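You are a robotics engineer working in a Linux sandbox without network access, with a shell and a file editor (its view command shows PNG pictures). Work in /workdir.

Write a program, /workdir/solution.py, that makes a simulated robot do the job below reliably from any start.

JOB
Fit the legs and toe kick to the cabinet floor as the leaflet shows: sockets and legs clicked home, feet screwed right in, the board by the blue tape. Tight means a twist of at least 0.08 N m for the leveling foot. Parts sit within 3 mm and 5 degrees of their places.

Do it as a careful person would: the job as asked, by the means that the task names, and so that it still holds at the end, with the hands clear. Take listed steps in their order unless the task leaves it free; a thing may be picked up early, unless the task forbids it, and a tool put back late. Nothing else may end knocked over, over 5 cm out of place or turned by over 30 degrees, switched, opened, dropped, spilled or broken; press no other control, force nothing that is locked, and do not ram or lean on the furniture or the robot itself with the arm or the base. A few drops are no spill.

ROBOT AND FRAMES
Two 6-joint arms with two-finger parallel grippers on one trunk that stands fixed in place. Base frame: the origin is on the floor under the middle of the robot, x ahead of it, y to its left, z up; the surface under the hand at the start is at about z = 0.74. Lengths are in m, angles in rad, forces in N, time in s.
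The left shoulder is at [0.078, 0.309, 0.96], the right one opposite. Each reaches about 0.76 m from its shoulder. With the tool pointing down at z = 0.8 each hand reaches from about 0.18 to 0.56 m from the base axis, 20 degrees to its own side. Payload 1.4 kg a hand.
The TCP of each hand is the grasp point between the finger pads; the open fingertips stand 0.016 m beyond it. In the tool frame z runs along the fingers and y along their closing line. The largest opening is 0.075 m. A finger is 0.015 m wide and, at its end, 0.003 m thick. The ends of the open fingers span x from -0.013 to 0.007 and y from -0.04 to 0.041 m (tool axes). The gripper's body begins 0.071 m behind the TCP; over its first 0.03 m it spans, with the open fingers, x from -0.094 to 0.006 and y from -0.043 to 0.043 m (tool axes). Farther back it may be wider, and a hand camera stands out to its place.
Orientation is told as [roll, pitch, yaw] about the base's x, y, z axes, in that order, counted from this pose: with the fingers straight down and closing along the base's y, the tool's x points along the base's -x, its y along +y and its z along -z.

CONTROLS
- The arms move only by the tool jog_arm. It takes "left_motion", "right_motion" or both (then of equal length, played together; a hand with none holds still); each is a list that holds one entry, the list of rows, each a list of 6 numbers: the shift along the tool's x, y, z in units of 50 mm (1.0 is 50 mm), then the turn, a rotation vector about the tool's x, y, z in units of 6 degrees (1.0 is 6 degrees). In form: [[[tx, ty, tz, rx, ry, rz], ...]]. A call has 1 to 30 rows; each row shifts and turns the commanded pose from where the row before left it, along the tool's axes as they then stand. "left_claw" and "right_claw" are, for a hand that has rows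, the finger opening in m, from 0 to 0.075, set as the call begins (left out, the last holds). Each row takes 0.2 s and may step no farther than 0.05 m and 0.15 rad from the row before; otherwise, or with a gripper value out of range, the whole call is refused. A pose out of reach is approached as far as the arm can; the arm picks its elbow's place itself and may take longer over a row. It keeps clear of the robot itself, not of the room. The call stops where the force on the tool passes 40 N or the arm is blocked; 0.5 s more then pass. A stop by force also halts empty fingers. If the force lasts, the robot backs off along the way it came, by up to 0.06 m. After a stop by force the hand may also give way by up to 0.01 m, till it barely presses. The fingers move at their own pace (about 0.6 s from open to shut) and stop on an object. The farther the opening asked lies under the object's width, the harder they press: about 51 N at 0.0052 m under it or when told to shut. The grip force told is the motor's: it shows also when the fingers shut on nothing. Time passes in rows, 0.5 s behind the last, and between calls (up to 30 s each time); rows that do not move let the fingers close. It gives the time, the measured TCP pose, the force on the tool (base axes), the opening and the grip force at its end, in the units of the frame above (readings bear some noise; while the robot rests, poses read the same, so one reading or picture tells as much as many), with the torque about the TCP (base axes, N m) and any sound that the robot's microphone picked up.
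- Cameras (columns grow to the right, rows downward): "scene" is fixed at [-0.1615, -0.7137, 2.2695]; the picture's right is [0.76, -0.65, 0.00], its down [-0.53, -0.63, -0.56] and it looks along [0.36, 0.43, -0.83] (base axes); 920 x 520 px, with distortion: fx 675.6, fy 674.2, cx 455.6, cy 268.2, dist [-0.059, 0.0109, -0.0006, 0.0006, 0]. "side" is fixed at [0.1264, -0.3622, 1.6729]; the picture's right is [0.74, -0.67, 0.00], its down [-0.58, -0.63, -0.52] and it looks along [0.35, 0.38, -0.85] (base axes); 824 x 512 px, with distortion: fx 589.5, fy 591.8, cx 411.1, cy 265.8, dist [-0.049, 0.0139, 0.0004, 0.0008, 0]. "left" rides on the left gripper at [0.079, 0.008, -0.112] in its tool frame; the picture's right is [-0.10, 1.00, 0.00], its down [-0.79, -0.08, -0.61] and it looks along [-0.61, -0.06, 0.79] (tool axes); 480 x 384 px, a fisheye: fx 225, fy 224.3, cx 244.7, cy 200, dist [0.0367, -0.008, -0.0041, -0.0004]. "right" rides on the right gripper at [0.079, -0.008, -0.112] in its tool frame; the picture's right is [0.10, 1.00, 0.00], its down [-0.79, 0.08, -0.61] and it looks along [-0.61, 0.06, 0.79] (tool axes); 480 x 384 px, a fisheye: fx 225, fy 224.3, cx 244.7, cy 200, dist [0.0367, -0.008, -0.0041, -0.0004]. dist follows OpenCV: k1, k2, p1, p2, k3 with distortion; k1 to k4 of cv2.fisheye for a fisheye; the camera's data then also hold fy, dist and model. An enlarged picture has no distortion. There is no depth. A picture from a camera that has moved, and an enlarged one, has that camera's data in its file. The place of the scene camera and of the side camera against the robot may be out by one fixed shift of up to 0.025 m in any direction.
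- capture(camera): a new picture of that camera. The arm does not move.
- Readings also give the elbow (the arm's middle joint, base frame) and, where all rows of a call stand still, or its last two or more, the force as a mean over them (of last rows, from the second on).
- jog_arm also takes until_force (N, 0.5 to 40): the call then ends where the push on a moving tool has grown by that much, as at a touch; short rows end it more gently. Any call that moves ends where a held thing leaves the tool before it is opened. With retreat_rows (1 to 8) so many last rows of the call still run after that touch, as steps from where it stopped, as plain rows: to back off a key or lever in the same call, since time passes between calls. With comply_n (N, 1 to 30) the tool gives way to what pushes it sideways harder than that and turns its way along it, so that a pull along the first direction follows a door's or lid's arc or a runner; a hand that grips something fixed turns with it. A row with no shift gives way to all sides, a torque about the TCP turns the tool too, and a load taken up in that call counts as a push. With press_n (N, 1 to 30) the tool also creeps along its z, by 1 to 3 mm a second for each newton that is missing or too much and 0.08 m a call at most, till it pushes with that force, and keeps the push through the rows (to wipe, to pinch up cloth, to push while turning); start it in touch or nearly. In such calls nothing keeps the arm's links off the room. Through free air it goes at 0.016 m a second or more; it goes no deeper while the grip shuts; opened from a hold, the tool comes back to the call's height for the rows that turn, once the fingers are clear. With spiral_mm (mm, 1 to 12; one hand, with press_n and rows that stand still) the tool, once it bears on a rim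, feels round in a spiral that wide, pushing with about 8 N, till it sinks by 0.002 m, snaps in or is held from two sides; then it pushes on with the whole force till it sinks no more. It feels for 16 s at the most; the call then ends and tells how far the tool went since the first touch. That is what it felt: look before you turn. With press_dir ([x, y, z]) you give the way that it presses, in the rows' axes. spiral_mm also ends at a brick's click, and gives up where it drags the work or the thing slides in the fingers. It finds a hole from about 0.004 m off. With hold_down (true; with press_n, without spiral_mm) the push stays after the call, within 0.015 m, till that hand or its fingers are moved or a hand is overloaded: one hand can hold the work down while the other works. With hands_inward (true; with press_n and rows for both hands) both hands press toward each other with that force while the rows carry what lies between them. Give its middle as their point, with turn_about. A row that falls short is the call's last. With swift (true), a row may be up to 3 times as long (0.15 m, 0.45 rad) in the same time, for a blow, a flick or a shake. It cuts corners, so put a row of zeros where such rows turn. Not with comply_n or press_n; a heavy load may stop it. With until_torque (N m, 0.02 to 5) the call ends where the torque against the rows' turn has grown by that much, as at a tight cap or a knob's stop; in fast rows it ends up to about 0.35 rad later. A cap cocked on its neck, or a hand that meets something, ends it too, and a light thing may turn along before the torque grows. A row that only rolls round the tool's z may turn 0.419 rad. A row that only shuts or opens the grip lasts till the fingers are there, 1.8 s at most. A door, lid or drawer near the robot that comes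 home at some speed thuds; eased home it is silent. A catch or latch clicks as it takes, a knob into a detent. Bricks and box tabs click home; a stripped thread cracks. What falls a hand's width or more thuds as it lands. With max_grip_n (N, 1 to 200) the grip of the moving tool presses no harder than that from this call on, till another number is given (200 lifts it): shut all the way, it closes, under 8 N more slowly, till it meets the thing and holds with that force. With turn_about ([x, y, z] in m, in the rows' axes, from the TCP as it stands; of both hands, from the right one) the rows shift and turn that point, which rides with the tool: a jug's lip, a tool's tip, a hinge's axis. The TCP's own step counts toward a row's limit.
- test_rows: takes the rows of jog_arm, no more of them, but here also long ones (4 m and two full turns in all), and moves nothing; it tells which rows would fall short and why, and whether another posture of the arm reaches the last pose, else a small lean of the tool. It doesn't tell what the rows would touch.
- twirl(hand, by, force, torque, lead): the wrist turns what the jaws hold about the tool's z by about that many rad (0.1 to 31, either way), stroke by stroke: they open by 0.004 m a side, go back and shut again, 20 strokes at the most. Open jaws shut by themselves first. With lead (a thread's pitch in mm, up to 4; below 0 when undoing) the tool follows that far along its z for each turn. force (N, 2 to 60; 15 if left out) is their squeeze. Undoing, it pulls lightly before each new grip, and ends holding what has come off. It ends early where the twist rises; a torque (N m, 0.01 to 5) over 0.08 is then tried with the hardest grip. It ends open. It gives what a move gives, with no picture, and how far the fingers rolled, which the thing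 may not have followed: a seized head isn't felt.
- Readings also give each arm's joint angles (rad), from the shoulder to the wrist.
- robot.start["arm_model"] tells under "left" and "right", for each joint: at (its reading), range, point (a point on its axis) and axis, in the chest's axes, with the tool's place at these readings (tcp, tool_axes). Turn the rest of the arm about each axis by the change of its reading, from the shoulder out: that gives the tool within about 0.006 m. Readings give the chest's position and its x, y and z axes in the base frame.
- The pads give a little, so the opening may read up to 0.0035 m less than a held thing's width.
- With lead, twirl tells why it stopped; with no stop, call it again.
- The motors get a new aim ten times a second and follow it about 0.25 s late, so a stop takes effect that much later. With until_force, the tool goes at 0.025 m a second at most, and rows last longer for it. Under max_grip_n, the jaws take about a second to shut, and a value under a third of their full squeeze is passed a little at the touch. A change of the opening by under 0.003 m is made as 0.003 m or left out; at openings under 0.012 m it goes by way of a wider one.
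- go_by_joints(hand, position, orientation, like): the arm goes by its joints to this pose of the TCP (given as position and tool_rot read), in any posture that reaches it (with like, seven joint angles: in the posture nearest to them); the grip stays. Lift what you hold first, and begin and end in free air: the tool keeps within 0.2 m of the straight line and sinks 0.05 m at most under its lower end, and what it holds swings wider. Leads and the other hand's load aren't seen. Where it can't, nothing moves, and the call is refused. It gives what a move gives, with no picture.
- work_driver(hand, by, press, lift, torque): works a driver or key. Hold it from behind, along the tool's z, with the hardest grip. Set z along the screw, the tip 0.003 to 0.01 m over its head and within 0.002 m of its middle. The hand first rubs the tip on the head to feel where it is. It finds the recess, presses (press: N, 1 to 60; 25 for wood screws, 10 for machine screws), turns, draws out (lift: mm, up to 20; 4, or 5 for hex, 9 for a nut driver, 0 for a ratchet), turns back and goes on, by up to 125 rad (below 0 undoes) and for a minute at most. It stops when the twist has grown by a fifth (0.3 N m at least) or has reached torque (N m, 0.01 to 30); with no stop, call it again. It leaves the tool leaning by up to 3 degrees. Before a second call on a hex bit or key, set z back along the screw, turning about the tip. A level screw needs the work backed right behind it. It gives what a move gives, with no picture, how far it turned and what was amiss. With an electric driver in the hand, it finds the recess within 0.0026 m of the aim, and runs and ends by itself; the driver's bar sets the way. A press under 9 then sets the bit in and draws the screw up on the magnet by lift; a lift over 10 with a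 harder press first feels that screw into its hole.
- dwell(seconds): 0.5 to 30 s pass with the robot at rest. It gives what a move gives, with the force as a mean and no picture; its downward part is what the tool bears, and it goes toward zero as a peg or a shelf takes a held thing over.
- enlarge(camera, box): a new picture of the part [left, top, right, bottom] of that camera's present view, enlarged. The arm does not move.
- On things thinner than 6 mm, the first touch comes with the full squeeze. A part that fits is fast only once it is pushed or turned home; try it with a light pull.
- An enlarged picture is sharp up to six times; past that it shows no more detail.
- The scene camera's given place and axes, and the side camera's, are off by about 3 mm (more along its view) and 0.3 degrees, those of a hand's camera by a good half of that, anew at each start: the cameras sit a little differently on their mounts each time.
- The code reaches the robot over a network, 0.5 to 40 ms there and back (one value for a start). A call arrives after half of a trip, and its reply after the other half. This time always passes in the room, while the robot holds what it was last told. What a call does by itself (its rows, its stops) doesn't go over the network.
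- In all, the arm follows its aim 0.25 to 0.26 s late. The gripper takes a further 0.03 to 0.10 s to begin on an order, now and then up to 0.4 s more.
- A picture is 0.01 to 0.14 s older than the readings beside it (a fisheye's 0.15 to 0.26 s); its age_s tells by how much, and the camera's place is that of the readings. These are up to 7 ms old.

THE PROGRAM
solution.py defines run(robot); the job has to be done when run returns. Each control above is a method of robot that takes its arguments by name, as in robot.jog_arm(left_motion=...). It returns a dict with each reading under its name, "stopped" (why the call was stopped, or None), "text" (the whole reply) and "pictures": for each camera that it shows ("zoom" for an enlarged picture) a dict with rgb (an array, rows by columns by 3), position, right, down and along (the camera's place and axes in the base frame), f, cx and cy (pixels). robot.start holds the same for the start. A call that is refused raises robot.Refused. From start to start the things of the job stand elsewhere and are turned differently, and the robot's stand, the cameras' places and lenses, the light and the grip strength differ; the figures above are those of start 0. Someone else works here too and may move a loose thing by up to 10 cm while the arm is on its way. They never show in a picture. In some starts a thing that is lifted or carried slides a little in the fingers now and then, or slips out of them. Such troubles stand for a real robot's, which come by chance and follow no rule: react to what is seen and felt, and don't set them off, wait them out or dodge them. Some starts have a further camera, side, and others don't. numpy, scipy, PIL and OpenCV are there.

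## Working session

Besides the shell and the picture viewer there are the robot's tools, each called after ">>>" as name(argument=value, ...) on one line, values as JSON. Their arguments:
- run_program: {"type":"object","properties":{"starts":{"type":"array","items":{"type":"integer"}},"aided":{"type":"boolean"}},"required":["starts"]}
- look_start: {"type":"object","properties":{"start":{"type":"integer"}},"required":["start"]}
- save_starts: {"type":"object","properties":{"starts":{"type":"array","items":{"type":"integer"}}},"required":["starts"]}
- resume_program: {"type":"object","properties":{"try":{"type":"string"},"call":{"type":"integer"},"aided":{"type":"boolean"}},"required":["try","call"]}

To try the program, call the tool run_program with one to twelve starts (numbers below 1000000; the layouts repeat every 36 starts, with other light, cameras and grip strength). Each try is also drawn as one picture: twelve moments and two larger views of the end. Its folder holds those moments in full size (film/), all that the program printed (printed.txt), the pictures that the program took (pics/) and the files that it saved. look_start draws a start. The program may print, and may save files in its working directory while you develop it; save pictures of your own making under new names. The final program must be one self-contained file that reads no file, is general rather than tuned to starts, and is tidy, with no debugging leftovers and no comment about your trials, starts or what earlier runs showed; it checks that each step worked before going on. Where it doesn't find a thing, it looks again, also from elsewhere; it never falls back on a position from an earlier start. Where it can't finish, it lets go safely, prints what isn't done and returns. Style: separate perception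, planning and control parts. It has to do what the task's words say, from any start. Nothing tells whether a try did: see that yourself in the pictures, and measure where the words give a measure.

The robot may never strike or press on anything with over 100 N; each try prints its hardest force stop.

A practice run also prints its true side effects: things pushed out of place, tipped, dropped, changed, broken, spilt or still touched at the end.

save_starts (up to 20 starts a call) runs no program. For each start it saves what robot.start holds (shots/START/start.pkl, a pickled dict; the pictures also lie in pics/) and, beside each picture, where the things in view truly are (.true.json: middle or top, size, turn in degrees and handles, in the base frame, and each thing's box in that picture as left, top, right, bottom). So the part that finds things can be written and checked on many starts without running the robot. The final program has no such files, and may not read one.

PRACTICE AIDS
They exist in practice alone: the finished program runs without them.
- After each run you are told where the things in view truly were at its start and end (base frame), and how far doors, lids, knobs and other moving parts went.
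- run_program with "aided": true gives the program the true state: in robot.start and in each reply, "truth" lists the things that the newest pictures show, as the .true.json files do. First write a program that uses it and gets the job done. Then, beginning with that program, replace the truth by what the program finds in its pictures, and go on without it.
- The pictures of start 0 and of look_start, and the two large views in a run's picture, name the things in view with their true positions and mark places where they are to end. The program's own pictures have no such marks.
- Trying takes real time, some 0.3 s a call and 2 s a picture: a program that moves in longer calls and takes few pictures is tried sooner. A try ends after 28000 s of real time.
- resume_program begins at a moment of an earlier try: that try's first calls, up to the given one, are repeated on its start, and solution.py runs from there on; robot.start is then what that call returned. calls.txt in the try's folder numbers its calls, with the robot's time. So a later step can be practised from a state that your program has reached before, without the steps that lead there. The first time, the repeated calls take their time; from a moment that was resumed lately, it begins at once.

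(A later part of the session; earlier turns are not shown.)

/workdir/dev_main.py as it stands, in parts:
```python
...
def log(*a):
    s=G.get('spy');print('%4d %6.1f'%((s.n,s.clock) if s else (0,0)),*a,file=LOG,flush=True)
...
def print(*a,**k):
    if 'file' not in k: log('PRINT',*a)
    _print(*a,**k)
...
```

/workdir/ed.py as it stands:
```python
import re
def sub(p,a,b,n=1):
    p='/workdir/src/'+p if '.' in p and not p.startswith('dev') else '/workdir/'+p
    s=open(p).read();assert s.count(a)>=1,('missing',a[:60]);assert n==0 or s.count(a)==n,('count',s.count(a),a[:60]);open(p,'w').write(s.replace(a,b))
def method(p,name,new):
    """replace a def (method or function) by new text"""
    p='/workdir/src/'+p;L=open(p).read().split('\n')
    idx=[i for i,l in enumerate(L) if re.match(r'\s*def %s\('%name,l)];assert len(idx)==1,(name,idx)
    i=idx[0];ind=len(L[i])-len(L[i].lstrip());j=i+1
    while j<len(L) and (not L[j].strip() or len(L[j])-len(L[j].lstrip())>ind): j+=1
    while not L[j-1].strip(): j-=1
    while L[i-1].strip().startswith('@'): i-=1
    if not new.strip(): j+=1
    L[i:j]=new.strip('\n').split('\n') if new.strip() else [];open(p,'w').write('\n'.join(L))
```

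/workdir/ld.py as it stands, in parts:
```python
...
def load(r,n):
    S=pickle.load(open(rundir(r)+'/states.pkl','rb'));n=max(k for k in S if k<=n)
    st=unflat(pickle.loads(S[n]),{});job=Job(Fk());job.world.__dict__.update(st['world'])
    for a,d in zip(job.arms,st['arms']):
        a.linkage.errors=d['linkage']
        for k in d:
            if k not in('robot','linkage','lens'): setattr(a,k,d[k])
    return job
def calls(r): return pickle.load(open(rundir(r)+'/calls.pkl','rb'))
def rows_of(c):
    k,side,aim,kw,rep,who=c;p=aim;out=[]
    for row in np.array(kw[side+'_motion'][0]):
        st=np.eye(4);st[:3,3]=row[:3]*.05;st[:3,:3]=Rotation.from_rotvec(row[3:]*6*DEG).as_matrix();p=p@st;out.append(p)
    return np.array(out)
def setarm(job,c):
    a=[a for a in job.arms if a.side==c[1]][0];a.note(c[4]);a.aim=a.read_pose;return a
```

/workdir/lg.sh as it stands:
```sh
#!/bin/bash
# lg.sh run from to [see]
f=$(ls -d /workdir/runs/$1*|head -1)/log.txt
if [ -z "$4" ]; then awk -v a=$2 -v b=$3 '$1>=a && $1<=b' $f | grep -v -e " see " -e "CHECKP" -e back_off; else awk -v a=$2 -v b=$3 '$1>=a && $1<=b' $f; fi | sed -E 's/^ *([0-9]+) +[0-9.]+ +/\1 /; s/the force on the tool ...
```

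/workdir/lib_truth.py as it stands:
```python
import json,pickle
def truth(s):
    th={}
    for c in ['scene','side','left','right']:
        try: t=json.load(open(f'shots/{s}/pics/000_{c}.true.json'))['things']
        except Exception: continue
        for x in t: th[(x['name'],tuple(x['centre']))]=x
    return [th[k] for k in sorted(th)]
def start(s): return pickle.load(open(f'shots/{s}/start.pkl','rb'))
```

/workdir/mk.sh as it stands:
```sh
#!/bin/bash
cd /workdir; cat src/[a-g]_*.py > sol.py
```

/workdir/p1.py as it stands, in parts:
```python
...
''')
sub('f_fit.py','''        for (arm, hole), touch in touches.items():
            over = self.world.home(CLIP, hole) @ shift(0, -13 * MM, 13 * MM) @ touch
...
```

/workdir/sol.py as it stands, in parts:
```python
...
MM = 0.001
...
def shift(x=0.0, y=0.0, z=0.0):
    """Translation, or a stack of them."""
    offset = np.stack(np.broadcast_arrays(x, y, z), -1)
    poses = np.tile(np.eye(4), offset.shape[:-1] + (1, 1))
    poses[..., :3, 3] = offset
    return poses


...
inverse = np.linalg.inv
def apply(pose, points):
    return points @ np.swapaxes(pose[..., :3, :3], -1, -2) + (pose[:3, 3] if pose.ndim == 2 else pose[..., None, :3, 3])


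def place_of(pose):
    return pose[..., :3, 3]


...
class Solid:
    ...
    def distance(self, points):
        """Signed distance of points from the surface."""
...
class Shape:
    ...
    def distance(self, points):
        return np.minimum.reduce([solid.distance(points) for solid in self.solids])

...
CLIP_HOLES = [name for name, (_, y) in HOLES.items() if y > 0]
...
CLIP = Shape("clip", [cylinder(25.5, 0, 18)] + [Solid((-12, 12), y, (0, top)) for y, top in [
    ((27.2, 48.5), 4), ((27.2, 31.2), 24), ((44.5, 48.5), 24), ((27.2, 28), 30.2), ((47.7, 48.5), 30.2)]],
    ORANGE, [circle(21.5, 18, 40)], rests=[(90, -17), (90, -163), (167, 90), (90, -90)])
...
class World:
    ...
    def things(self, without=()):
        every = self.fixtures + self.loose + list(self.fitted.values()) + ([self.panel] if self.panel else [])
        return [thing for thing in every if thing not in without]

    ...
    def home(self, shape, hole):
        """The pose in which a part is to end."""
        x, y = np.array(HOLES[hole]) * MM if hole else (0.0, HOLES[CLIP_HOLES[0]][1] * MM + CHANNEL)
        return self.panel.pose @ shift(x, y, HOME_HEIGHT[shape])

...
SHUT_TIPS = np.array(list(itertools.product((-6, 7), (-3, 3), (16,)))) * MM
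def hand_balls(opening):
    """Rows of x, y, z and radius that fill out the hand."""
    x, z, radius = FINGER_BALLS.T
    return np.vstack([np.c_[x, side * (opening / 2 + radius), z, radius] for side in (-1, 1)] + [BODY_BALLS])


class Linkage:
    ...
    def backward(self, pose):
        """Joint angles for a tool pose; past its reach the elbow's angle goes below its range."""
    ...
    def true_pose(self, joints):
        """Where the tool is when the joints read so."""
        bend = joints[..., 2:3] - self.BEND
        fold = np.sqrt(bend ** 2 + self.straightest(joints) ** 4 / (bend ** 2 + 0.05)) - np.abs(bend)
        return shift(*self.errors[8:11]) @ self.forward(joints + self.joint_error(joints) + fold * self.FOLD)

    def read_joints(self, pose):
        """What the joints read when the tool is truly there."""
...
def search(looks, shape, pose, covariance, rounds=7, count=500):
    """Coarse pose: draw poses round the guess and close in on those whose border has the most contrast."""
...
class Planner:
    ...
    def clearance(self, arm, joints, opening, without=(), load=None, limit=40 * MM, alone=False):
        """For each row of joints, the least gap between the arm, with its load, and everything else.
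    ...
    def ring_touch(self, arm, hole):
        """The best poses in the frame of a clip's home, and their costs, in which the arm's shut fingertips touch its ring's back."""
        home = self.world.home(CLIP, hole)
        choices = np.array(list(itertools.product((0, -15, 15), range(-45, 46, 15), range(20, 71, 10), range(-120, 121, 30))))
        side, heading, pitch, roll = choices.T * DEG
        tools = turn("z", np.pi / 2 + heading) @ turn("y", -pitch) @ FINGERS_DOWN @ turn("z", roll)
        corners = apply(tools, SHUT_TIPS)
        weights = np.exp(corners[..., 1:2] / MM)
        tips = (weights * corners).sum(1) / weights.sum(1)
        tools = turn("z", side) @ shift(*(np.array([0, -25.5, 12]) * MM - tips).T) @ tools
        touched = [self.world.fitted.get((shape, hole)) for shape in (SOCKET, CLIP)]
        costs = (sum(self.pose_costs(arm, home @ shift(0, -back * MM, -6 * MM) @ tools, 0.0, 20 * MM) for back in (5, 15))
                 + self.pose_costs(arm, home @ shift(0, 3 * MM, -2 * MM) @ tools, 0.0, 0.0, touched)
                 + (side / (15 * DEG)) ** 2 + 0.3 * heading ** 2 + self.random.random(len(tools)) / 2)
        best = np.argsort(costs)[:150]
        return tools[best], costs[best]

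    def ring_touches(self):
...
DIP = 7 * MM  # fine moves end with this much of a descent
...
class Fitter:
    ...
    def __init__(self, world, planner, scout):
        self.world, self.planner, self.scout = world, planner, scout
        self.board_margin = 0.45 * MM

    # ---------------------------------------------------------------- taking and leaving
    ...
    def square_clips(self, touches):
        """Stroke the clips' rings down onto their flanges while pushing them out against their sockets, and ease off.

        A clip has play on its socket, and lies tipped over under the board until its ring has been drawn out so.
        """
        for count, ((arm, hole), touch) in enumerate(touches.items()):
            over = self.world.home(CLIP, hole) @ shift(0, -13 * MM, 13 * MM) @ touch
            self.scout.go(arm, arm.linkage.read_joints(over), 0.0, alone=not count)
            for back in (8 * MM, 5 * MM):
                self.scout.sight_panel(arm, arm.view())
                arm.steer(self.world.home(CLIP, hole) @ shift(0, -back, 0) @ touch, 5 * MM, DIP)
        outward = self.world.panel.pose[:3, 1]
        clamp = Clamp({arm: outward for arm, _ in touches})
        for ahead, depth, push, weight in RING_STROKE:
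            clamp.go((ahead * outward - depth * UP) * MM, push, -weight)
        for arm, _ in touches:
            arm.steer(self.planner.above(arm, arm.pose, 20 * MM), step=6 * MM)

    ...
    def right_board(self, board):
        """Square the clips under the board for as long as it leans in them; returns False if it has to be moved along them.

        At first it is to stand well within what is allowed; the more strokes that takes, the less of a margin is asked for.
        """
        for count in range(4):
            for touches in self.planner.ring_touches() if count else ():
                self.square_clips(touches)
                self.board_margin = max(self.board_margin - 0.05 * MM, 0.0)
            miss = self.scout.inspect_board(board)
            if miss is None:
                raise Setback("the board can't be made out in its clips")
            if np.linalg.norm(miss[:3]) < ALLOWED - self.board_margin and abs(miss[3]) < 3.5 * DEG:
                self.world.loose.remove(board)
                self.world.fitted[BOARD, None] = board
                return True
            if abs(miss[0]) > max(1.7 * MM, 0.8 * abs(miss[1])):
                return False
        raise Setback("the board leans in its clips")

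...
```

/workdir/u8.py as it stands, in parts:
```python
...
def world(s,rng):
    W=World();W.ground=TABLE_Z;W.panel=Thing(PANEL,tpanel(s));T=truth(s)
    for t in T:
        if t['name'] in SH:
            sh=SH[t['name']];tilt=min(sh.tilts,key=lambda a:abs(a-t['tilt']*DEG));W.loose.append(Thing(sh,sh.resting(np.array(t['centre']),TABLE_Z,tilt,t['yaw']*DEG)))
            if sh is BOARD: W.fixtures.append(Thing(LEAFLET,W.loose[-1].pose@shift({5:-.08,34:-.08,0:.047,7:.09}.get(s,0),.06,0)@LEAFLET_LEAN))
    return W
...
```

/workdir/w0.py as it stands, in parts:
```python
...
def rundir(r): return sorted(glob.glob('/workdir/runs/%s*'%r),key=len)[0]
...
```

```bash
cd /workdir; grep -n -A4 "class V" mock.py | head; cat > q17.py <<'E'
from ld import *
np.set_printoptions(precision=3,suppress=True,linewidth=200)
r='065_start233';job=load(r,1512);W=job.world;P=job.planner
c=[c for c in calls(r) if c[0]==1529][0];a=setarm(job,c)
def near(j):
    B=hand_balls(0.0);pts=apply(a.linkage.true_pose(j),B[:,:3]);o=[]
    for t in W.things():
        d=t.shape.distance(apply(inverse(t.pose),pts))-B[:,3];o.append((round(d.min()*1000,1),t.shape.name,int(d.argmin())))
    return sorted(o)[:2]
print(a.joints,near(a.joints),a.width)
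for k,p in enumerate(rows_of(c)):
    j=a.linkage.backward(p);print(k+1,place_of(p),j,near(j))
E
OMP_NUM_THREADS=1 python q17.py; awk '/def travel/,/def glide|def steer/' src/d_act.py | head -40
```

```text
[ 0.027  0.246  2.164  0.567  2.048 -1.097] [(np.float64(-6.8), 'foot', 17), (np.float64(9.2), 'leg', 17)] 0.0
1 [0.294 0.47  0.909] [-0.5    0.113  1.988  0.905  1.659 -0.556] [(np.float64(71.5), 'board', 17), (np.float64(79.8), 'foot', 3)]
2 [0.301 0.463 0.912] [-0.44   0.11   1.989  0.904  1.687 -0.614] [(np.float64(72.2), 'foot', 3), (np.float64(72.9), 'board', 17)]
3 [0.309 0.455 0.914] [-0.381  0.108  1.99   0.904  1.716 -0.673] [(np.float64(65.7), 'foot', 3), (np.float64(74.7), 'board', 17)]
4 [0.317 0.447 0.917] [-0.322  0.105  1.991  0.903  1.745 -0.732] [(np.float64(59.5), 'foot', 0), (np.float64(77.0), 'board', 17)]
5 [0.325 0.437 0.919] [-0.262  0.102  1.992  0.902  1.774 -0.791] [(np.float64(54.8), 'foot', 0), (np.float64(73.0), 'leg', 0)]
6 [0.333 0.428 0.923] [-0.202  0.099  1.993  0.902  1.802 -0.85 ] [(np.float64(52.3), 'foot', 0), (np.float64(70.5), 'leg', 0)]
7 [0.341 0.417 0.926] [-0.142  0.096  1.994  0.901  1.831 -0.91 ] [(np.float64(52.3), 'foot', 0), (np.float64(70.1), 'leg', 0)]
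8 [0.349 0.406 0.929] [-0.082  0.094  1.995  0.9    1.861 -0.969] [(np.float64(54.3), 'foot', 0), (np.float64(71.8), 'leg', 0)]
9 [0.356 0.394 0.933] [-0.022  0.091  1.996  0.9    1.89  -1.029] [(np.float64(57.9), 'foot', 0), (np.float64(75.3), 'leg', 0)]
10 [0.363 0.384 0.932] [ 0.029  0.097  2.005  0.882  1.914 -1.079] [(np.float64(57.7), 'foot', 0), (np.float64(75.4), 'leg', 0)]
11 [0.368 0.383 0.905] [ 0.029  0.151  2.06   0.773  1.914 -1.079] [(np.float64(31.0), 'foot', 17), (np.float64(48.9), 'leg', 18)]
12 [0.37  0.383 0.889] [ 0.029  0.183  2.091  0.71   1.914 -1.079] [(np.float64(15.9), 'foot', 18), (np.float64(34.0), 'leg', 18)]
13 [0.37  0.383 0.879] [ 0.029  0.202  2.11   0.672  1.914 -1.079] [(np.float64(7.7), 'foot', 18), (np.float64(25.6), 'leg', 18)]
14 [0.371 0.383 0.871] [ 0.029  0.219  2.127  0.638  1.914 -1.079] [(np.float64(4.9), 'foot', 18), (np.float64(19.3), 'leg', 18)]
15 [0.37  0.383 0.863] [ 0.029  0.236  2.144  0.604  1.914 -1.079] [(np.float64(5.0), 'foot', 18), (np.float64(15.1), 'leg', 18)]
16 [0.37  0.383 0.854] [ 0.029  0.253  2.161  0.57   1.914 -1.079] [(np.float64(7.1), 'foot', 19), (np.float64(14.4), 'leg', 18)]
17 [0.369 0.383 0.844] [ 0.029  0.275  2.182  0.527  1.914 -1.079] [(np.float64(9.6), 'foot', 19), (np.float64(14.9), 'leg', 18)]
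18 [0.368 0.384 0.832] [ 0.029  0.301  2.208  0.475  1.914 -1.079] [(np.float64(12.3), 'foot', 23), (np.float64(15.8), 'leg', 18)]
19 [0.365 0.384 0.818] [ 0.029  0.332  2.239  0.414  1.914 -1.079] [(np.float64(14.0), 'foot', 26), (np.float64(17.4), 'leg', 18)]
20 [0.362 0.384 0.806] [ 0.029  0.357  2.264  0.363  1.914 -1.079] [(np.float64(12.7), 'clip', 18), (np.float64(15.2), 'socket', 18)]
21 [0.362 0.384 0.806] [ 0.029  0.357  2.264  0.363  1.914 -1.079] [(np.float64(12.7), 'clip', 18), (np.float64(15.2), 'socket', 18)]
22 [0.362 0.384 0.806] [ 0.029  0.357  2.264  0.363  1.914 -1.079] [(np.float64(12.7), 'clip', 18), (np.float64(15.2), 'socket', 18)]
    def travel(self, way, gaps, claw=None):
        """Follow a row of joint angles, slowly where the gaps are small. Returns whether the tool got to its end."""
        self.tare()
        poses = self.linkage.forward(way)
        twists = twist_between(poses[:-1], poses[1:])
        lengths = np.maximum(np.linalg.norm(twists[:, :3], axis=1), 0.25 * np.linalg.norm(twists[:, 3:], axis=1))
        rows = np.r_[0, np.cumsum(lengths / np.clip(0.8 * np.minimum(gaps[:-1], gaps[1:]), 8 * MM, 30 * MM))]
        marks = np.linspace(0, rows[-1], 2 + int(rows[-1]))[1:]
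        poses = self.linkage.forward(np.stack([np.interp(marks, rows, angles) for angles in way.T], -1))
        roomy = np.minimum(np.interp(marks, rows, gaps), 35 * MM).argmax()  # before that, moving fingers might meet something
        first = roomy if claw is not None and (claw < self.width - 3 * MM or claw > self.width + 3 * MM and gaps[0] < 5 * MM) else 0
        stopped = first and self.play(poses[:first], rest=0)
        if not (stopped or first and self.held_back):
            stopped = self.play(poses[first:], claw)
        self.stalls = 0 if np.linalg.norm(place_of(poses[-1]) - place_of(self.read_pose)) < 15 * MM else self.stalls + 1
        if stopped:
            raise Setback(f"the {self.side} arm did not get through ({stopped})")
        return not self.stalls

    def unwind(self, joints):
        """Go by the joints to a posture, for an arm that no longer follows its rows."""
        pose, self.stalls = self.linkage.forward(joints), 0
        angles = Rotation.from_matrix((pose @ inverse(FINGERS_DOWN))[:3, :3]).as_euler("xyz")
        self.note(self.call("go_by_joints", hand=self.side, position=place_of(pose).tolist(), orientation=angles.tolist(),
                            like=np.insert(joints, 2, 0).tolist()))
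        self.aim = self.read_pose

    def view(self, point=None, radius=0.0):
        """The whole picture of the hand's camera, or an enlarged one round a point."""
        if point is None:
            return View(self.call("capture", camera=self.side)["pictures"][self.side], self.linkage, self.mount, self.width)
        local = apply(inverse(self.linkage.camera_pose(self.joints, self.mount)), point)
        half = np.clip(radius * self.lens.focal[0] / np.linalg.norm(local), 30, 150)
        middle = np.clip(self.lens.pixels_of(local), half, self.lens.size - half)
        box = [int(round(side)) for side in (*(middle - half), *(middle + half))]
        return View(self.call("enlarge", camera=self.side, box=box)["pictures"]["zoom"], self.linkage, self.mount, self.width)


class Plunge:
    """A hand's straight way down from where it is. It pushes with a point that is given in its tool frame."""
```

```bash
cd /workdir; grep -n "V\b" mock.py | head -5; for f in pose_costs clearance; do awk -v f="    def $f(" 'index($0,f)==1{p=1;print;next} p&&/^    (def|@)/{exit} p' src/c_plan.py; done; cat q10.py
```

```text
26:    s.robot.pics+=1;v=type("V",(),dict(linkage=s.linkage,pose=s.linkage.camera_pose(s.joints,s.mount),eye=View.eye))();return v
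    def pose_costs(self, arm, tools, opening, rise, without=(), reserve=1.0):
        """Cost of having the tool at each pose and going straight up from it; infinite where that can't be.

        A plan keeps the whole reserve of joint travel and room; a move that is under way may use some of it up.
        """
        joints = arm.linkage.read_joints(np.stack([tools, shift(0, 0, rise / 2) @ tools, shift(0, 0, rise) @ tools]))
        room = arm.linkage.slack(joints).min(0)
        costs, able = np.full(room.shape, np.inf), (room > reserve * SLACK) & (tools[..., 2, 2] < -0.3)
        if able.any():
            joints = joints[:, able]
            gaps = self.clearance(arm, joints.reshape(-1, 6), opening, without, limit=12 * MM, alone=True).reshape(3, -1).min(0)
            bend = joints[..., 2].min(0) - Linkage.BEND
            lean = np.arccos(-tools[able][:, 2, 2].clip(-1, 1))
            awkward = (6 * np.maximum(0.35 - room[able], 0) ** 2 + 8 * np.maximum(0.8 - bend, 0) ** 2 + 80 * np.maximum(0.45 - bend, 0) ** 2
                       + 0.1 * joints[0, :, 5] ** 2 + 0.5 * (joints[0, :, 4] - np.pi / 2) ** 2 + (lean / (40 * DEG)) ** 2)
            costs[able] = np.where(gaps > (3 * reserve - 1.5) * MM, awkward + ((12 * MM - gaps) / (6 * MM)) ** 2, np.inf)
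        return costs

    def clearance(self, arm, joints, opening, without=(), load=None, limit=40 * MM, alone=False):
        """For each row of joints, the least gap between the arm, with its load, and everything else.

        If it is to work alone, the other arm is thought to be parked.
        """
        tools = arm.linkage.true_pose(joints)
        balls = hand_balls(opening)
        balls[len(FINGER_BALLS) * 2:, 3] += 4 * MM
        if load:
            edges = load.thing.shape.edges[:, :3]
            balls = np.vstack([balls, np.pad(apply(load.seat, edges[::1 + len(edges) // 150]), ((0, 0), (0, 1)))])
        links, link_radii = link_balls(arm.linkage, joints)
        points = np.concatenate([apply(tools, balls[:, :3]), links], 1)
        radii = np.broadcast_to(np.r_[balls[:, 3], link_radii], points.shape[:2])
        heights = points[..., 2] - radii
        gaps = np.clip(heights - self.world.ground, np.minimum(heights - TABLE_Z, 3 * MM), limit)
        low, high = points.min((0, 1)), points.max((0, 1))
        for thing in self.world.things(without):
            corners = apply(thing.pose, thing.shape.corners)
            start, end = corners.min(0) - limit - 45 * MM, corners.max(0) + limit + 45 * MM
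            if (start < high).all() and (end > low).all():
                near = ((points > start) & (points < end)).all(-1)
                gap = thing.shape.distance(apply(inverse(thing.pose), points[near])) - radii[near]
                gaps[near] = np.minimum(gaps[near], gap)
        points, radii = (values[:, 2 * len(FINGER_BALLS) - 1:] for values in (points, radii))
        other = next(other for other in self.arms if other is not arm)
        posture = PARKED if alone and not other.load else other.joints
        other_hand = apply(other.linkage.true_pose(posture), np.vstack([BODY_BALLS[[1, 10, 12, 14, 19], :3], np.zeros(3)]))
        distances = np.linalg.norm(points[:, :, None] - np.vstack([link_balls(other.linkage, posture)[0], other_hand]), axis=-1)
        wrist_gaps = distances[:, -len(link_radii):, :len(link_radii)].min((1, 2)) - WRISTS_APART
        return np.min([gaps.min(1), own_gaps(arm.linkage, joints, opening), wrist_gaps,
                       upper_arm_gaps(arm.linkage, joints, points[:, :-len(link_radii)], radii[:, :-len(link_radii)]),
                       upper_arm_gaps(other.linkage, posture, points, radii), (distances.min(2) - radii).min(1) - 50 * MM], 0)

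from ld import *
import sol,glob,time
np.set_printoptions(precision=0,suppress=True,linewidth=200)
for dd in sorted(glob.glob('runs/06[34]_start???')):
    r=dd[5:]
    try: S=pickle.load(open(rundir(r)+'/states.pkl','rb'))
    except Exception: continue
    job=load(r,max(S));W=job.world
    if len(W.fitted)<14: continue
    for a in job.arms: a.joints=PARKED.copy();a.load=None
    W.loose=[];W.fitted[BOARD,None]=Thing(BOARD,W.home(BOARD,None))
    t=time.time();R=job.planner.ring_touches();t=time.time()-t;out=[]
    for rd in R:
        for (a,h),T in rd.items():
            a.joints=a.linkage.read_joints(W.home(CLIP,h)@shift(0,-.013,.013)@T)
            out.append('%s-%s c%.1f lean%.0f'%(a.side[0],h[0],job.planner.pose_costs(a,(W.home(CLIP,h)@shift(0,-.005,-.006)@T)[None],0.,.02)[0],np.arccos(-T[2,2])/DEG))
        if len(rd)==2:
            l,rr=[link_balls(a.linkage,a.joints)[0] for a in job.arms];out.append('wr %.0f'%(1e3*np.linalg.norm(l[:,None]-rr,axis=-1).min()))
            out.append(str([round(1e3*job.planner.clearance(a,a.joints[None],0.)[0]) for a in job.arms]))
    print(r[9:],int(r[9:])%36,len(R),'%.1fs'%t,place_of(W.panel.pose)*1e3,'%.0f'%(yaw_of(W.panel.pose)/DEG),*out)
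```

```bash
cd /workdir; sed -i '26s/eye=View.eye))/eye=View.eye,suited_to=lambda s,shape:s))/' mock.py; ./lg.sh 065_start238 1201 1270 | grep -E "go >|steer|gauge_left" | cut -c1-140; echo; n=$(grep square_clips runs/065_start234/log.txt | head -1 | awk '{print $1}'); ./lg.sh 065_start234 $n $((n+35)) | grep -E "go >|steer|gauge_left" | cut -c1-140
cat > q18.py <<'E'
from ld import *
import re
np.set_printoptions(precision=1,suppress=True,linewidth=200)
for s in (238,234,228,236,237,230,239):
    r='065_start%d'%s;L=open(rundir(r)+'/log.txt').read().split('\n');C=calls(r)
    for n in [int(l.split()[0]) for l in L if re.search(r'square_clips\s*$',l)][:4]:
        job=load(r,n);W=job.world;out=[]
        res=next(l for l in L if 'gauge_left_board >' in l and int(l.split()[0])>n).split('>')[1]
        for a,h in zip(job.arms,CLIP_HOLES):
            cs=[c for c in C if n<c[0]<n+30 and c[1]==a.side];H=inverse(W.home(CLIP,h));tips=[]
            for c in cs:
                setarm(job,c);T=H@a.pose;p=apply(T,SHUT_TIPS);w=np.exp(p[:,1:2]/MM);tips.append((w*p).sum(0)/w.sum()*1e3)
                if c[5][0]=='g' and len(tips)>3: Tk=T
            k=[i for i,c in enumerate(cs) if 'left_motion' in c[3] and 'right_motion' in c[3]]
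            if not k: k=list(range(len(cs)))[-7:-1]
            setarm(job,cs[k[0]]);T=H@a.pose
            out.append('%s z%s y%s| %s %s %s'%(a.side[0],T[:3,2]*10,T[:3,1]*10,tips[k[0]],tips[k[1]][1:],tips[k[min(4,len(k)-1)]][1:]))
        print(s,res);[print('    ',o) for o in out]
E
OMP_NUM_THREADS=1 python q18.py
```

```text
1201 gauge_left_board > [-0.1 4.9 -1.4][-6.7 -0.0 -0.1]
1216 go > [6.0 0.2 -1.5] [('[7.8 1.2 0.6]', 0.0), ('[7.7 1.2 -0.3]', 0.0)]
1217 go > [6.0 0.2 -8.0] [('[9.1 6.0 -10.2]', 0.0), ('[7.8 2.9 -9.9]', 0.0)]
1218 go > [6.0 0.2 -8.0] [('[9.3 5.0 -10.0]', 0.0), ('[8.0 2.5 -10.4]', 0.0)]
1219 go > [5.0 0.1 -8.0] [('[7.2 2.3 -7.7]', 0.0), ('[6.5 2.5 -10.4]', 0.0)]
1220 go > [1.0 0.0 -8.0] [('[0.8 0.9 -8.2]', 0.0), ('[0.4 0.1 -11.5]', 0.0)]
1221 go > [-12.0 -0.3 -7.0] [('[-12.2 0.6 -8.2]', 0.0), ('[-14.2 -0.4 -11.3]', 0.0)]
1235 gauge_left_board > [-1.1 6.5 -1.4][-9.0 -0.1 -0.0]
1250 go > [6.0 0.1 -1.5] [('[10.0 2.3 0.7]', 0.0), ('[6.9 0.9 -3.2]', 0.0)]
1251 go > [6.0 0.1 -8.0] [('[11.2 6.9 -10.2]', 0.0), ('[7.0 2.0 -11.6]', 0.0)]
1252 go > [6.0 0.1 -8.0] [('[11.4 6.5 -10.0]', 0.0), ('[7.1 1.8 -10.5]', 0.0)]
1253 go > [5.0 0.1 -8.0] [('[7.6 3.1 -9.4]', 0.0), ('[6.0 1.1 -11.6]', 0.0)]
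1254 go > [1.0 0.0 -8.0] [('[-0.1 1.3 -9.9]', 0.0), ('[1.1 0.3 -12.2]', 0.0)]
1255 go > [-12.0 -0.3 -7.0] [('[-12.8 1.4 -9.1]', 0.0), ('[-12.6 -0.8 -10.4]', 0.0)]
1269 gauge_left_board > [-1.2 4.7 -1.5][-6.2 -0.0 -0.0]

1261 gauge_left_board > [-0.3 3.1 -1.3][-4.6 -0.1 -0.0]
1276 go > [6.0 0.1 -1.5] [('[5.6 -0.7 -0.5]', 0.0), ('[10.1 3.4 2.4]', 0.0)]
1277 go > [6.0 0.1 -8.0] [('[6.1 1.9 -7.9]', 0.0), ('[10.6 4.9 -5.5]', 0.0)]
1278 go > [6.0 0.1 -8.0] [('[6.2 0.3 -8.0]', 0.0), ('[11.0 4.6 -7.0]', 0.0)]
1279 go > [5.0 0.0 -8.0] [('[5.8 0.0 -7.5]', 0.0), ('[8.6 2.9 -7.8]', 0.0)]
1280 go > [1.0 0.0 -8.0] [('[1.7 0.4 -9.4]', 0.0), ('[2.2 0.1 -9.4]', 0.0)]
1281 go > [-12.0 -0.1 -7.0] [('[-12.2 0.4 -9.3]', 0.0), ('[-12.3 -0.4 -8.4]', 0.0)]
1295 gauge_left_board > [0.1 0.5 -0.3][-0.0 -0.0 -0.1]
238  [-1.1 6.5 -1.4][-9.0 -0.1 -0.0]
     l z[ 4.5  4.7 -7.6] y[-1.2 -8.1 -5.8]| [ -4.2 -21.   12.4] [-19.9   1. ] [-28.6   2.9]
     r z[ 0.9  3.5 -9.3] y[ 2.7 -9.1 -3.1]| [ -7.8 -40.6  26.4] [-32.7  13.1] [-265.6  231.5]
238  [-1.2 4.7 -1.5][-6.2 -0.0 -0.0]
     l z[ 4.5  4.9 -7.5] y[-1.1 -8.  -5.9]| [ -4.7 -20.3  12.6] [-19.4   1. ] [-31.4   1. ]
     r z[ 2.5  4.5 -8.6] y[ 0.5 -8.9 -4.5]| [ -1.4 -41.5  25.1] [-33.2  13.3] [-287.4  233.7]
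238  [-1.3 3.9 -1.1][-4.8 -0.0 -0.1]
     l z[ 4.5  4.8 -7.5] y[-1.2 -8.  -5.9]| [ -4.2 -20.3  11. ] [-19.5   1.2] [-27.7   2. ]
     r z[ 2.6  4.5 -8.6] y[ 0.5 -8.9 -4.5]| [ -0.7 -40.6  24.6] [-32.5  14.6] [-287.8  233.2]
238  [-1.4 2.9 -0.9][-3.1 0.0 -0.1]
     l z[ 2.5  4.5 -8.6] y[ 0.5 -8.9 -4.6]| [ -4.5 -20.6  12. ] [-21.4   2.5] [-29.3   2. ]
     r z[ 2.5  4.4 -8.6] y[ 0.6 -9.  -4.4]| [ -2.8 -38.6  24.8] [-31.4  13.7] [-285.7  232.1]
234  [0.1 0.5 -0.3][-0.0 -0.0 -0.1]
     l z[ 2.5  4.5 -8.6] y[ 0.5 -8.9 -4.5]| [ -1.5 -25.3  10.8] [-25.4   2.7] [-29.9   1.3]
     r z[ 1.   3.4 -9.4] y[ 2.7 -9.2 -3. ]| [ -1.  -44.1  28.9] [-34.7  13.8] [-308.6  241.2]
228  [0.1 0.7 -0.4][-0.6 -0.0 -0.0]
     l z[ 2.5  4.5 -8.6] y[ 0.5 -8.9 -4.5]| [ -1.9 -27.4  10.8] [-27.5   1.5] [-36.3  -0.6]
     r z[ 0.9  3.3 -9.4] y[ 2.7 -9.2 -2.9]| [ -5.8 -49.8  25.6] [-37.2  15.8] [-244.7  228.3]
236  [0.8 1.5 -0.5][-1.5 0.0 -0.1]
     l z[ 2.6  4.5 -8.6] y[ 0.4 -8.9 -4.5]| [ -3.  -35.1  13.3] [-35.3   3.7] [-42.5   1.5]
     r z[ 1.   3.4 -9.3] y[ 2.5 -9.2 -3.1]| [ -2.8 -56.5  26.5] [-48.3  15.3] [-237.   237.7]
237  [-0.9 1.1 -0.4][-0.4 0.1 -0.1]
     l z[ 2.5  4.5 -8.6] y[ 0.6 -8.9 -4.5]| [ -0.7 -21.9  10.5] [-22.3   3. ] [-28.2   1.9]
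     r z[ 2.6  4.3 -8.6] y[ 0.4 -9.  -4.4]| [  0.9 -40.4  26.2] [-32.3  15.4] [-226.2  230.4]
230  [-3.0 2.0 -0.9][-2.0 0.0 -0.0]
     l z[ 2.5  4.5 -8.6] y[ 0.5 -8.9 -4.6]| [ -1.6 -20.9  11.5] [-20.7   3.2] [-29.9   2. ]
     r z[ 1.   3.3 -9.4] y[ 2.7 -9.2 -3. ]| [ -5.2 -43.9  26.2] [-32.5  15.8] [-157.1  235.2]
230  [-2.1 1.3 -0.7][-0.8 -0.0 -0.0]
     l z[ 2.3  4.6 -8.6] y[ 0.5 -8.9 -4.6]| [ -7.1 -21.9  13.3] [-21.7   4.6] [-29.4   3.8]
     r z[ 0.8  3.3 -9.4] y[ 2.7 -9.1 -3. ]| [-11.4 -42.2  22.9] [-30.9  12.5] [-167.2  229.5]
239  [-0.7 1.0 -0.6][-0.6 0.0 -0.1]
     l z[ 2.5  4.5 -8.6] y[ 0.5 -8.9 -4.6]| [ -2.7 -21.6  11.5] [-21.1   2.2] [-29.3   0.1]
     r z[ 1.   3.4 -9.3] y[ 2.6 -9.1 -3.1]| [ -6.8 -40.9  25.7] [-31.3  14.3] [-212.1  232.3]
```

```bash
cd /workdir; cat > p3.py <<'E'
from ed import sub,method
sub('f_fit.py','''        self.board_margin = 0.45 * MM
''','''        self.squarings = 0
''')
sub('f_fit.py','''                self.board_margin = max(self.board_margin - 0.05 * MM, 0.0)
''','')
sub('f_fit.py','''ALLOWED - self.board_margin and''','''ALLOWED - max(0.45 - 0.05 * self.squarings, 0) * MM and''')
sub('f_fit.py','''        A clip has play on its socket, and lies tipped over under the board until its ring has been drawn out so.
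        """
        for count, ((arm, hole), touch) in enumerate(touches.items()):
            over = self.world.home(CLIP, hole) @ shift(0, -13 * MM, 13 * MM) @ touch
''','''        A clip has play on its socket, and lies tipped over under the board until its ring has been drawn out so.
        Further strokes differ a little in height and vigour.
        """
        rise, vigour = self.planner.random.uniform((-1 * MM, 0.8), (3.5 * MM, 1.4)) if self.squarings % 3 else (0.0, 1.0)
        self.squarings += 1
        for count, ((arm, hole), touch) in enumerate(touches.items()):
            over = self.world.home(CLIP, hole) @ shift(0, -13 * MM, 13 * MM) @ touch
''')
sub('f_fit.py','''@ shift(0, -back, 0) @ touch, 5 * MM, DIP)''','''@ shift(0, -back, rise) @ touch, 5 * MM, DIP)''')
sub('f_fit.py','''MM, push, -weight)''','''MM, vigour * push, -vigour * weight)''')
sub('c_plan.py','''        best = np.argsort(costs)[:150]
        return tools[best], costs[best]
''','''        best = np.argsort(costs)[:200]
        ways = arm.linkage.read_joints(home @ shift(0, -13 * MM, np.arange(30, 91, 15)[:, None] * MM) @ tools[best])
        gaps = self.clearance(arm, ways.reshape(-1, 6), 0.0, limit=13 * MM, alone=True).reshape(len(ways), -1).min(0)
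        costs[best] += np.minimum((13 * MM - gaps) / (5 * MM), 2) ** 2  # for the way down past the foot
        best = best[np.argsort(costs[best])][:150]
        return tools[best], costs[best]
''')
E
python p3.py; export OMP_NUM_THREADS=1; sed -i "s/runs\/06\[34\]_start???/runs\/06[35]_start???/; s/,'%.1fs'%t,place_of.*,\*out)/,*out)/" q10.py; python q10.py > v/old.txt; ./mk.sh; python q10.py > v/new.txt; paste -d'\n' v/old.txt v/new.txt | cut -c1-120; awk 'length>140' sol.py
```

```text
181 1 1 l-l c2.4 lean30 r-r c2.0 lean30 wr 482 [10, 15]
181 1 1 l-l c2.4 lean30 r-r c2.0 lean30 wr 482 [10, 15]
187 7 2 l-l c2.2 lean30 l-r c2.2 lean30
187 7 2 l-l c2.2 lean30 l-r c2.2 lean30
190 10 1 l-l c2.4 lean30 r-r c1.3 lean20 wr 322 [10, 15]
190 10 1 l-l c2.4 lean30 r-r c1.3 lean20 wr 322 [10, 15]
191 11 1 l-l c2.8 lean30 r-r c2.3 lean30 wr 450 [11, 14]
191 11 1 l-l c2.8 lean30 r-r c2.3 lean30 wr 450 [11, 14]
195 15 1 l-l c2.5 lean30 r-r c3.1 lean40 wr 520 [10, 15]
195 15 1 l-l c2.5 lean30 r-r c3.1 lean40 wr 520 [10, 15]
198 18 1 l-l c2.2 lean30 r-r c1.2 lean20 wr 343 [10, 15]
198 18 1 l-l c2.2 lean30 r-r c1.2 lean20 wr 343 [10, 15]
202 22 1 l-l c2.8 lean40 r-r c1.8 lean30 wr 348 [15, 11]
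202 22 1 l-l c2.8 lean40 r-r c1.8 lean30 wr 348 [15, 11]
204 24 1 l-l c2.6 lean40 r-r c1.3 lean20 wr 359 [15, 15]
204 24 1 l-l c2.6 lean40 r-r c1.3 lean20 wr 359 [15, 15]
228 12 1 l-l c2.2 lean30 r-r c2.0 lean20 wr 320 [10, 14]
228 12 1 l-l c2.2 lean30 r-r c2.0 lean20 wr 320 [10, 14]
229 13 1 l-l c2.7 lean40 r-r c1.5 lean20 wr 361 [15, 15]
229 13 1 l-l c2.7 lean40 r-r c1.5 lean20 wr 361 [15, 15]
230 14 1 l-l c2.5 lean30 r-r c2.1 lean20 wr 298 [11, 14]
230 14 1 l-l c2.5 lean30 r-r c2.1 lean20 wr 298 [11, 14]
231 15 1 l-l c2.5 lean30 r-r c3.0 lean40 wr 519 [10, 15]
231 15 1 l-l c2.5 lean30 r-r c3.0 lean40 wr 519 [10, 15]
232 16 1 l-l c1.9 lean20 r-r c2.4 lean30 wr 335 [14, 10]
232 16 1 l-l c1.9 lean20 r-r c2.4 lean30 wr 335 [14, 10]
233 17 2 l-l c2.7 lean30 l-r c2.5 lean30
233 17 2 l-l c2.7 lean30 l-r c2.5 lean30
234 18 1 l-l c2.1 lean30 r-r c1.2 lean20 wr 345 [10, 15]
234 18 1 l-l c2.1 lean30 r-r c1.2 lean20 wr 345 [10, 15]
236 20 1 l-l c2.3 lean30 r-r c2.1 lean20 wr 322 [10, 14]
236 20 1 l-l c2.3 lean30 r-r c2.1 lean20 wr 322 [10, 14]
237 21 1 l-l c2.5 lean30 r-r c1.4 lean20 wr 321 [11, 14]
237 21 1 l-l c2.5 lean30 r-r c1.4 lean20 wr 321 [11, 14]
238 22 1 l-l c2.6 lean40 r-r c1.4 lean20 wr 364 [15, 14]
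238 22 1 l-l c2.6 lean40 r-r c1.4 lean20 wr 364 [15, 14]
239 23 1 l-l c2.9 lean30 r-r c1.1 lean20 wr 319 [10, 15]
239 23 1 l-l c2.9 lean30 r-r c1.1 lean20 wr 319 [10, 15]
```

```bash
cd /workdir; export OMP_NUM_THREADS=1; timeout 500 python mock.py "[24]" 0 100 2>&1 | tail -4; cp -r src src_bak20; cp sol.py solution.py; python -c "import ast;ast.parse(open('solution.py').read())"; grep -n -i -E "start [0-9]|layout|trial run|debug|TODO|earlier run" solution.py | head
```

```text
24 fit 15 n652 t1461 Br x65 p40 sk16 ln1 Pulll25/15 Bdraw Br x33 p40 sk10 ln0 Bsqlr 147s
```

```bash
cd /workdir; cmp sol.py solution.py && echo same; ls runs | tail -2
```

```text
same
065_start238
065_start239
```

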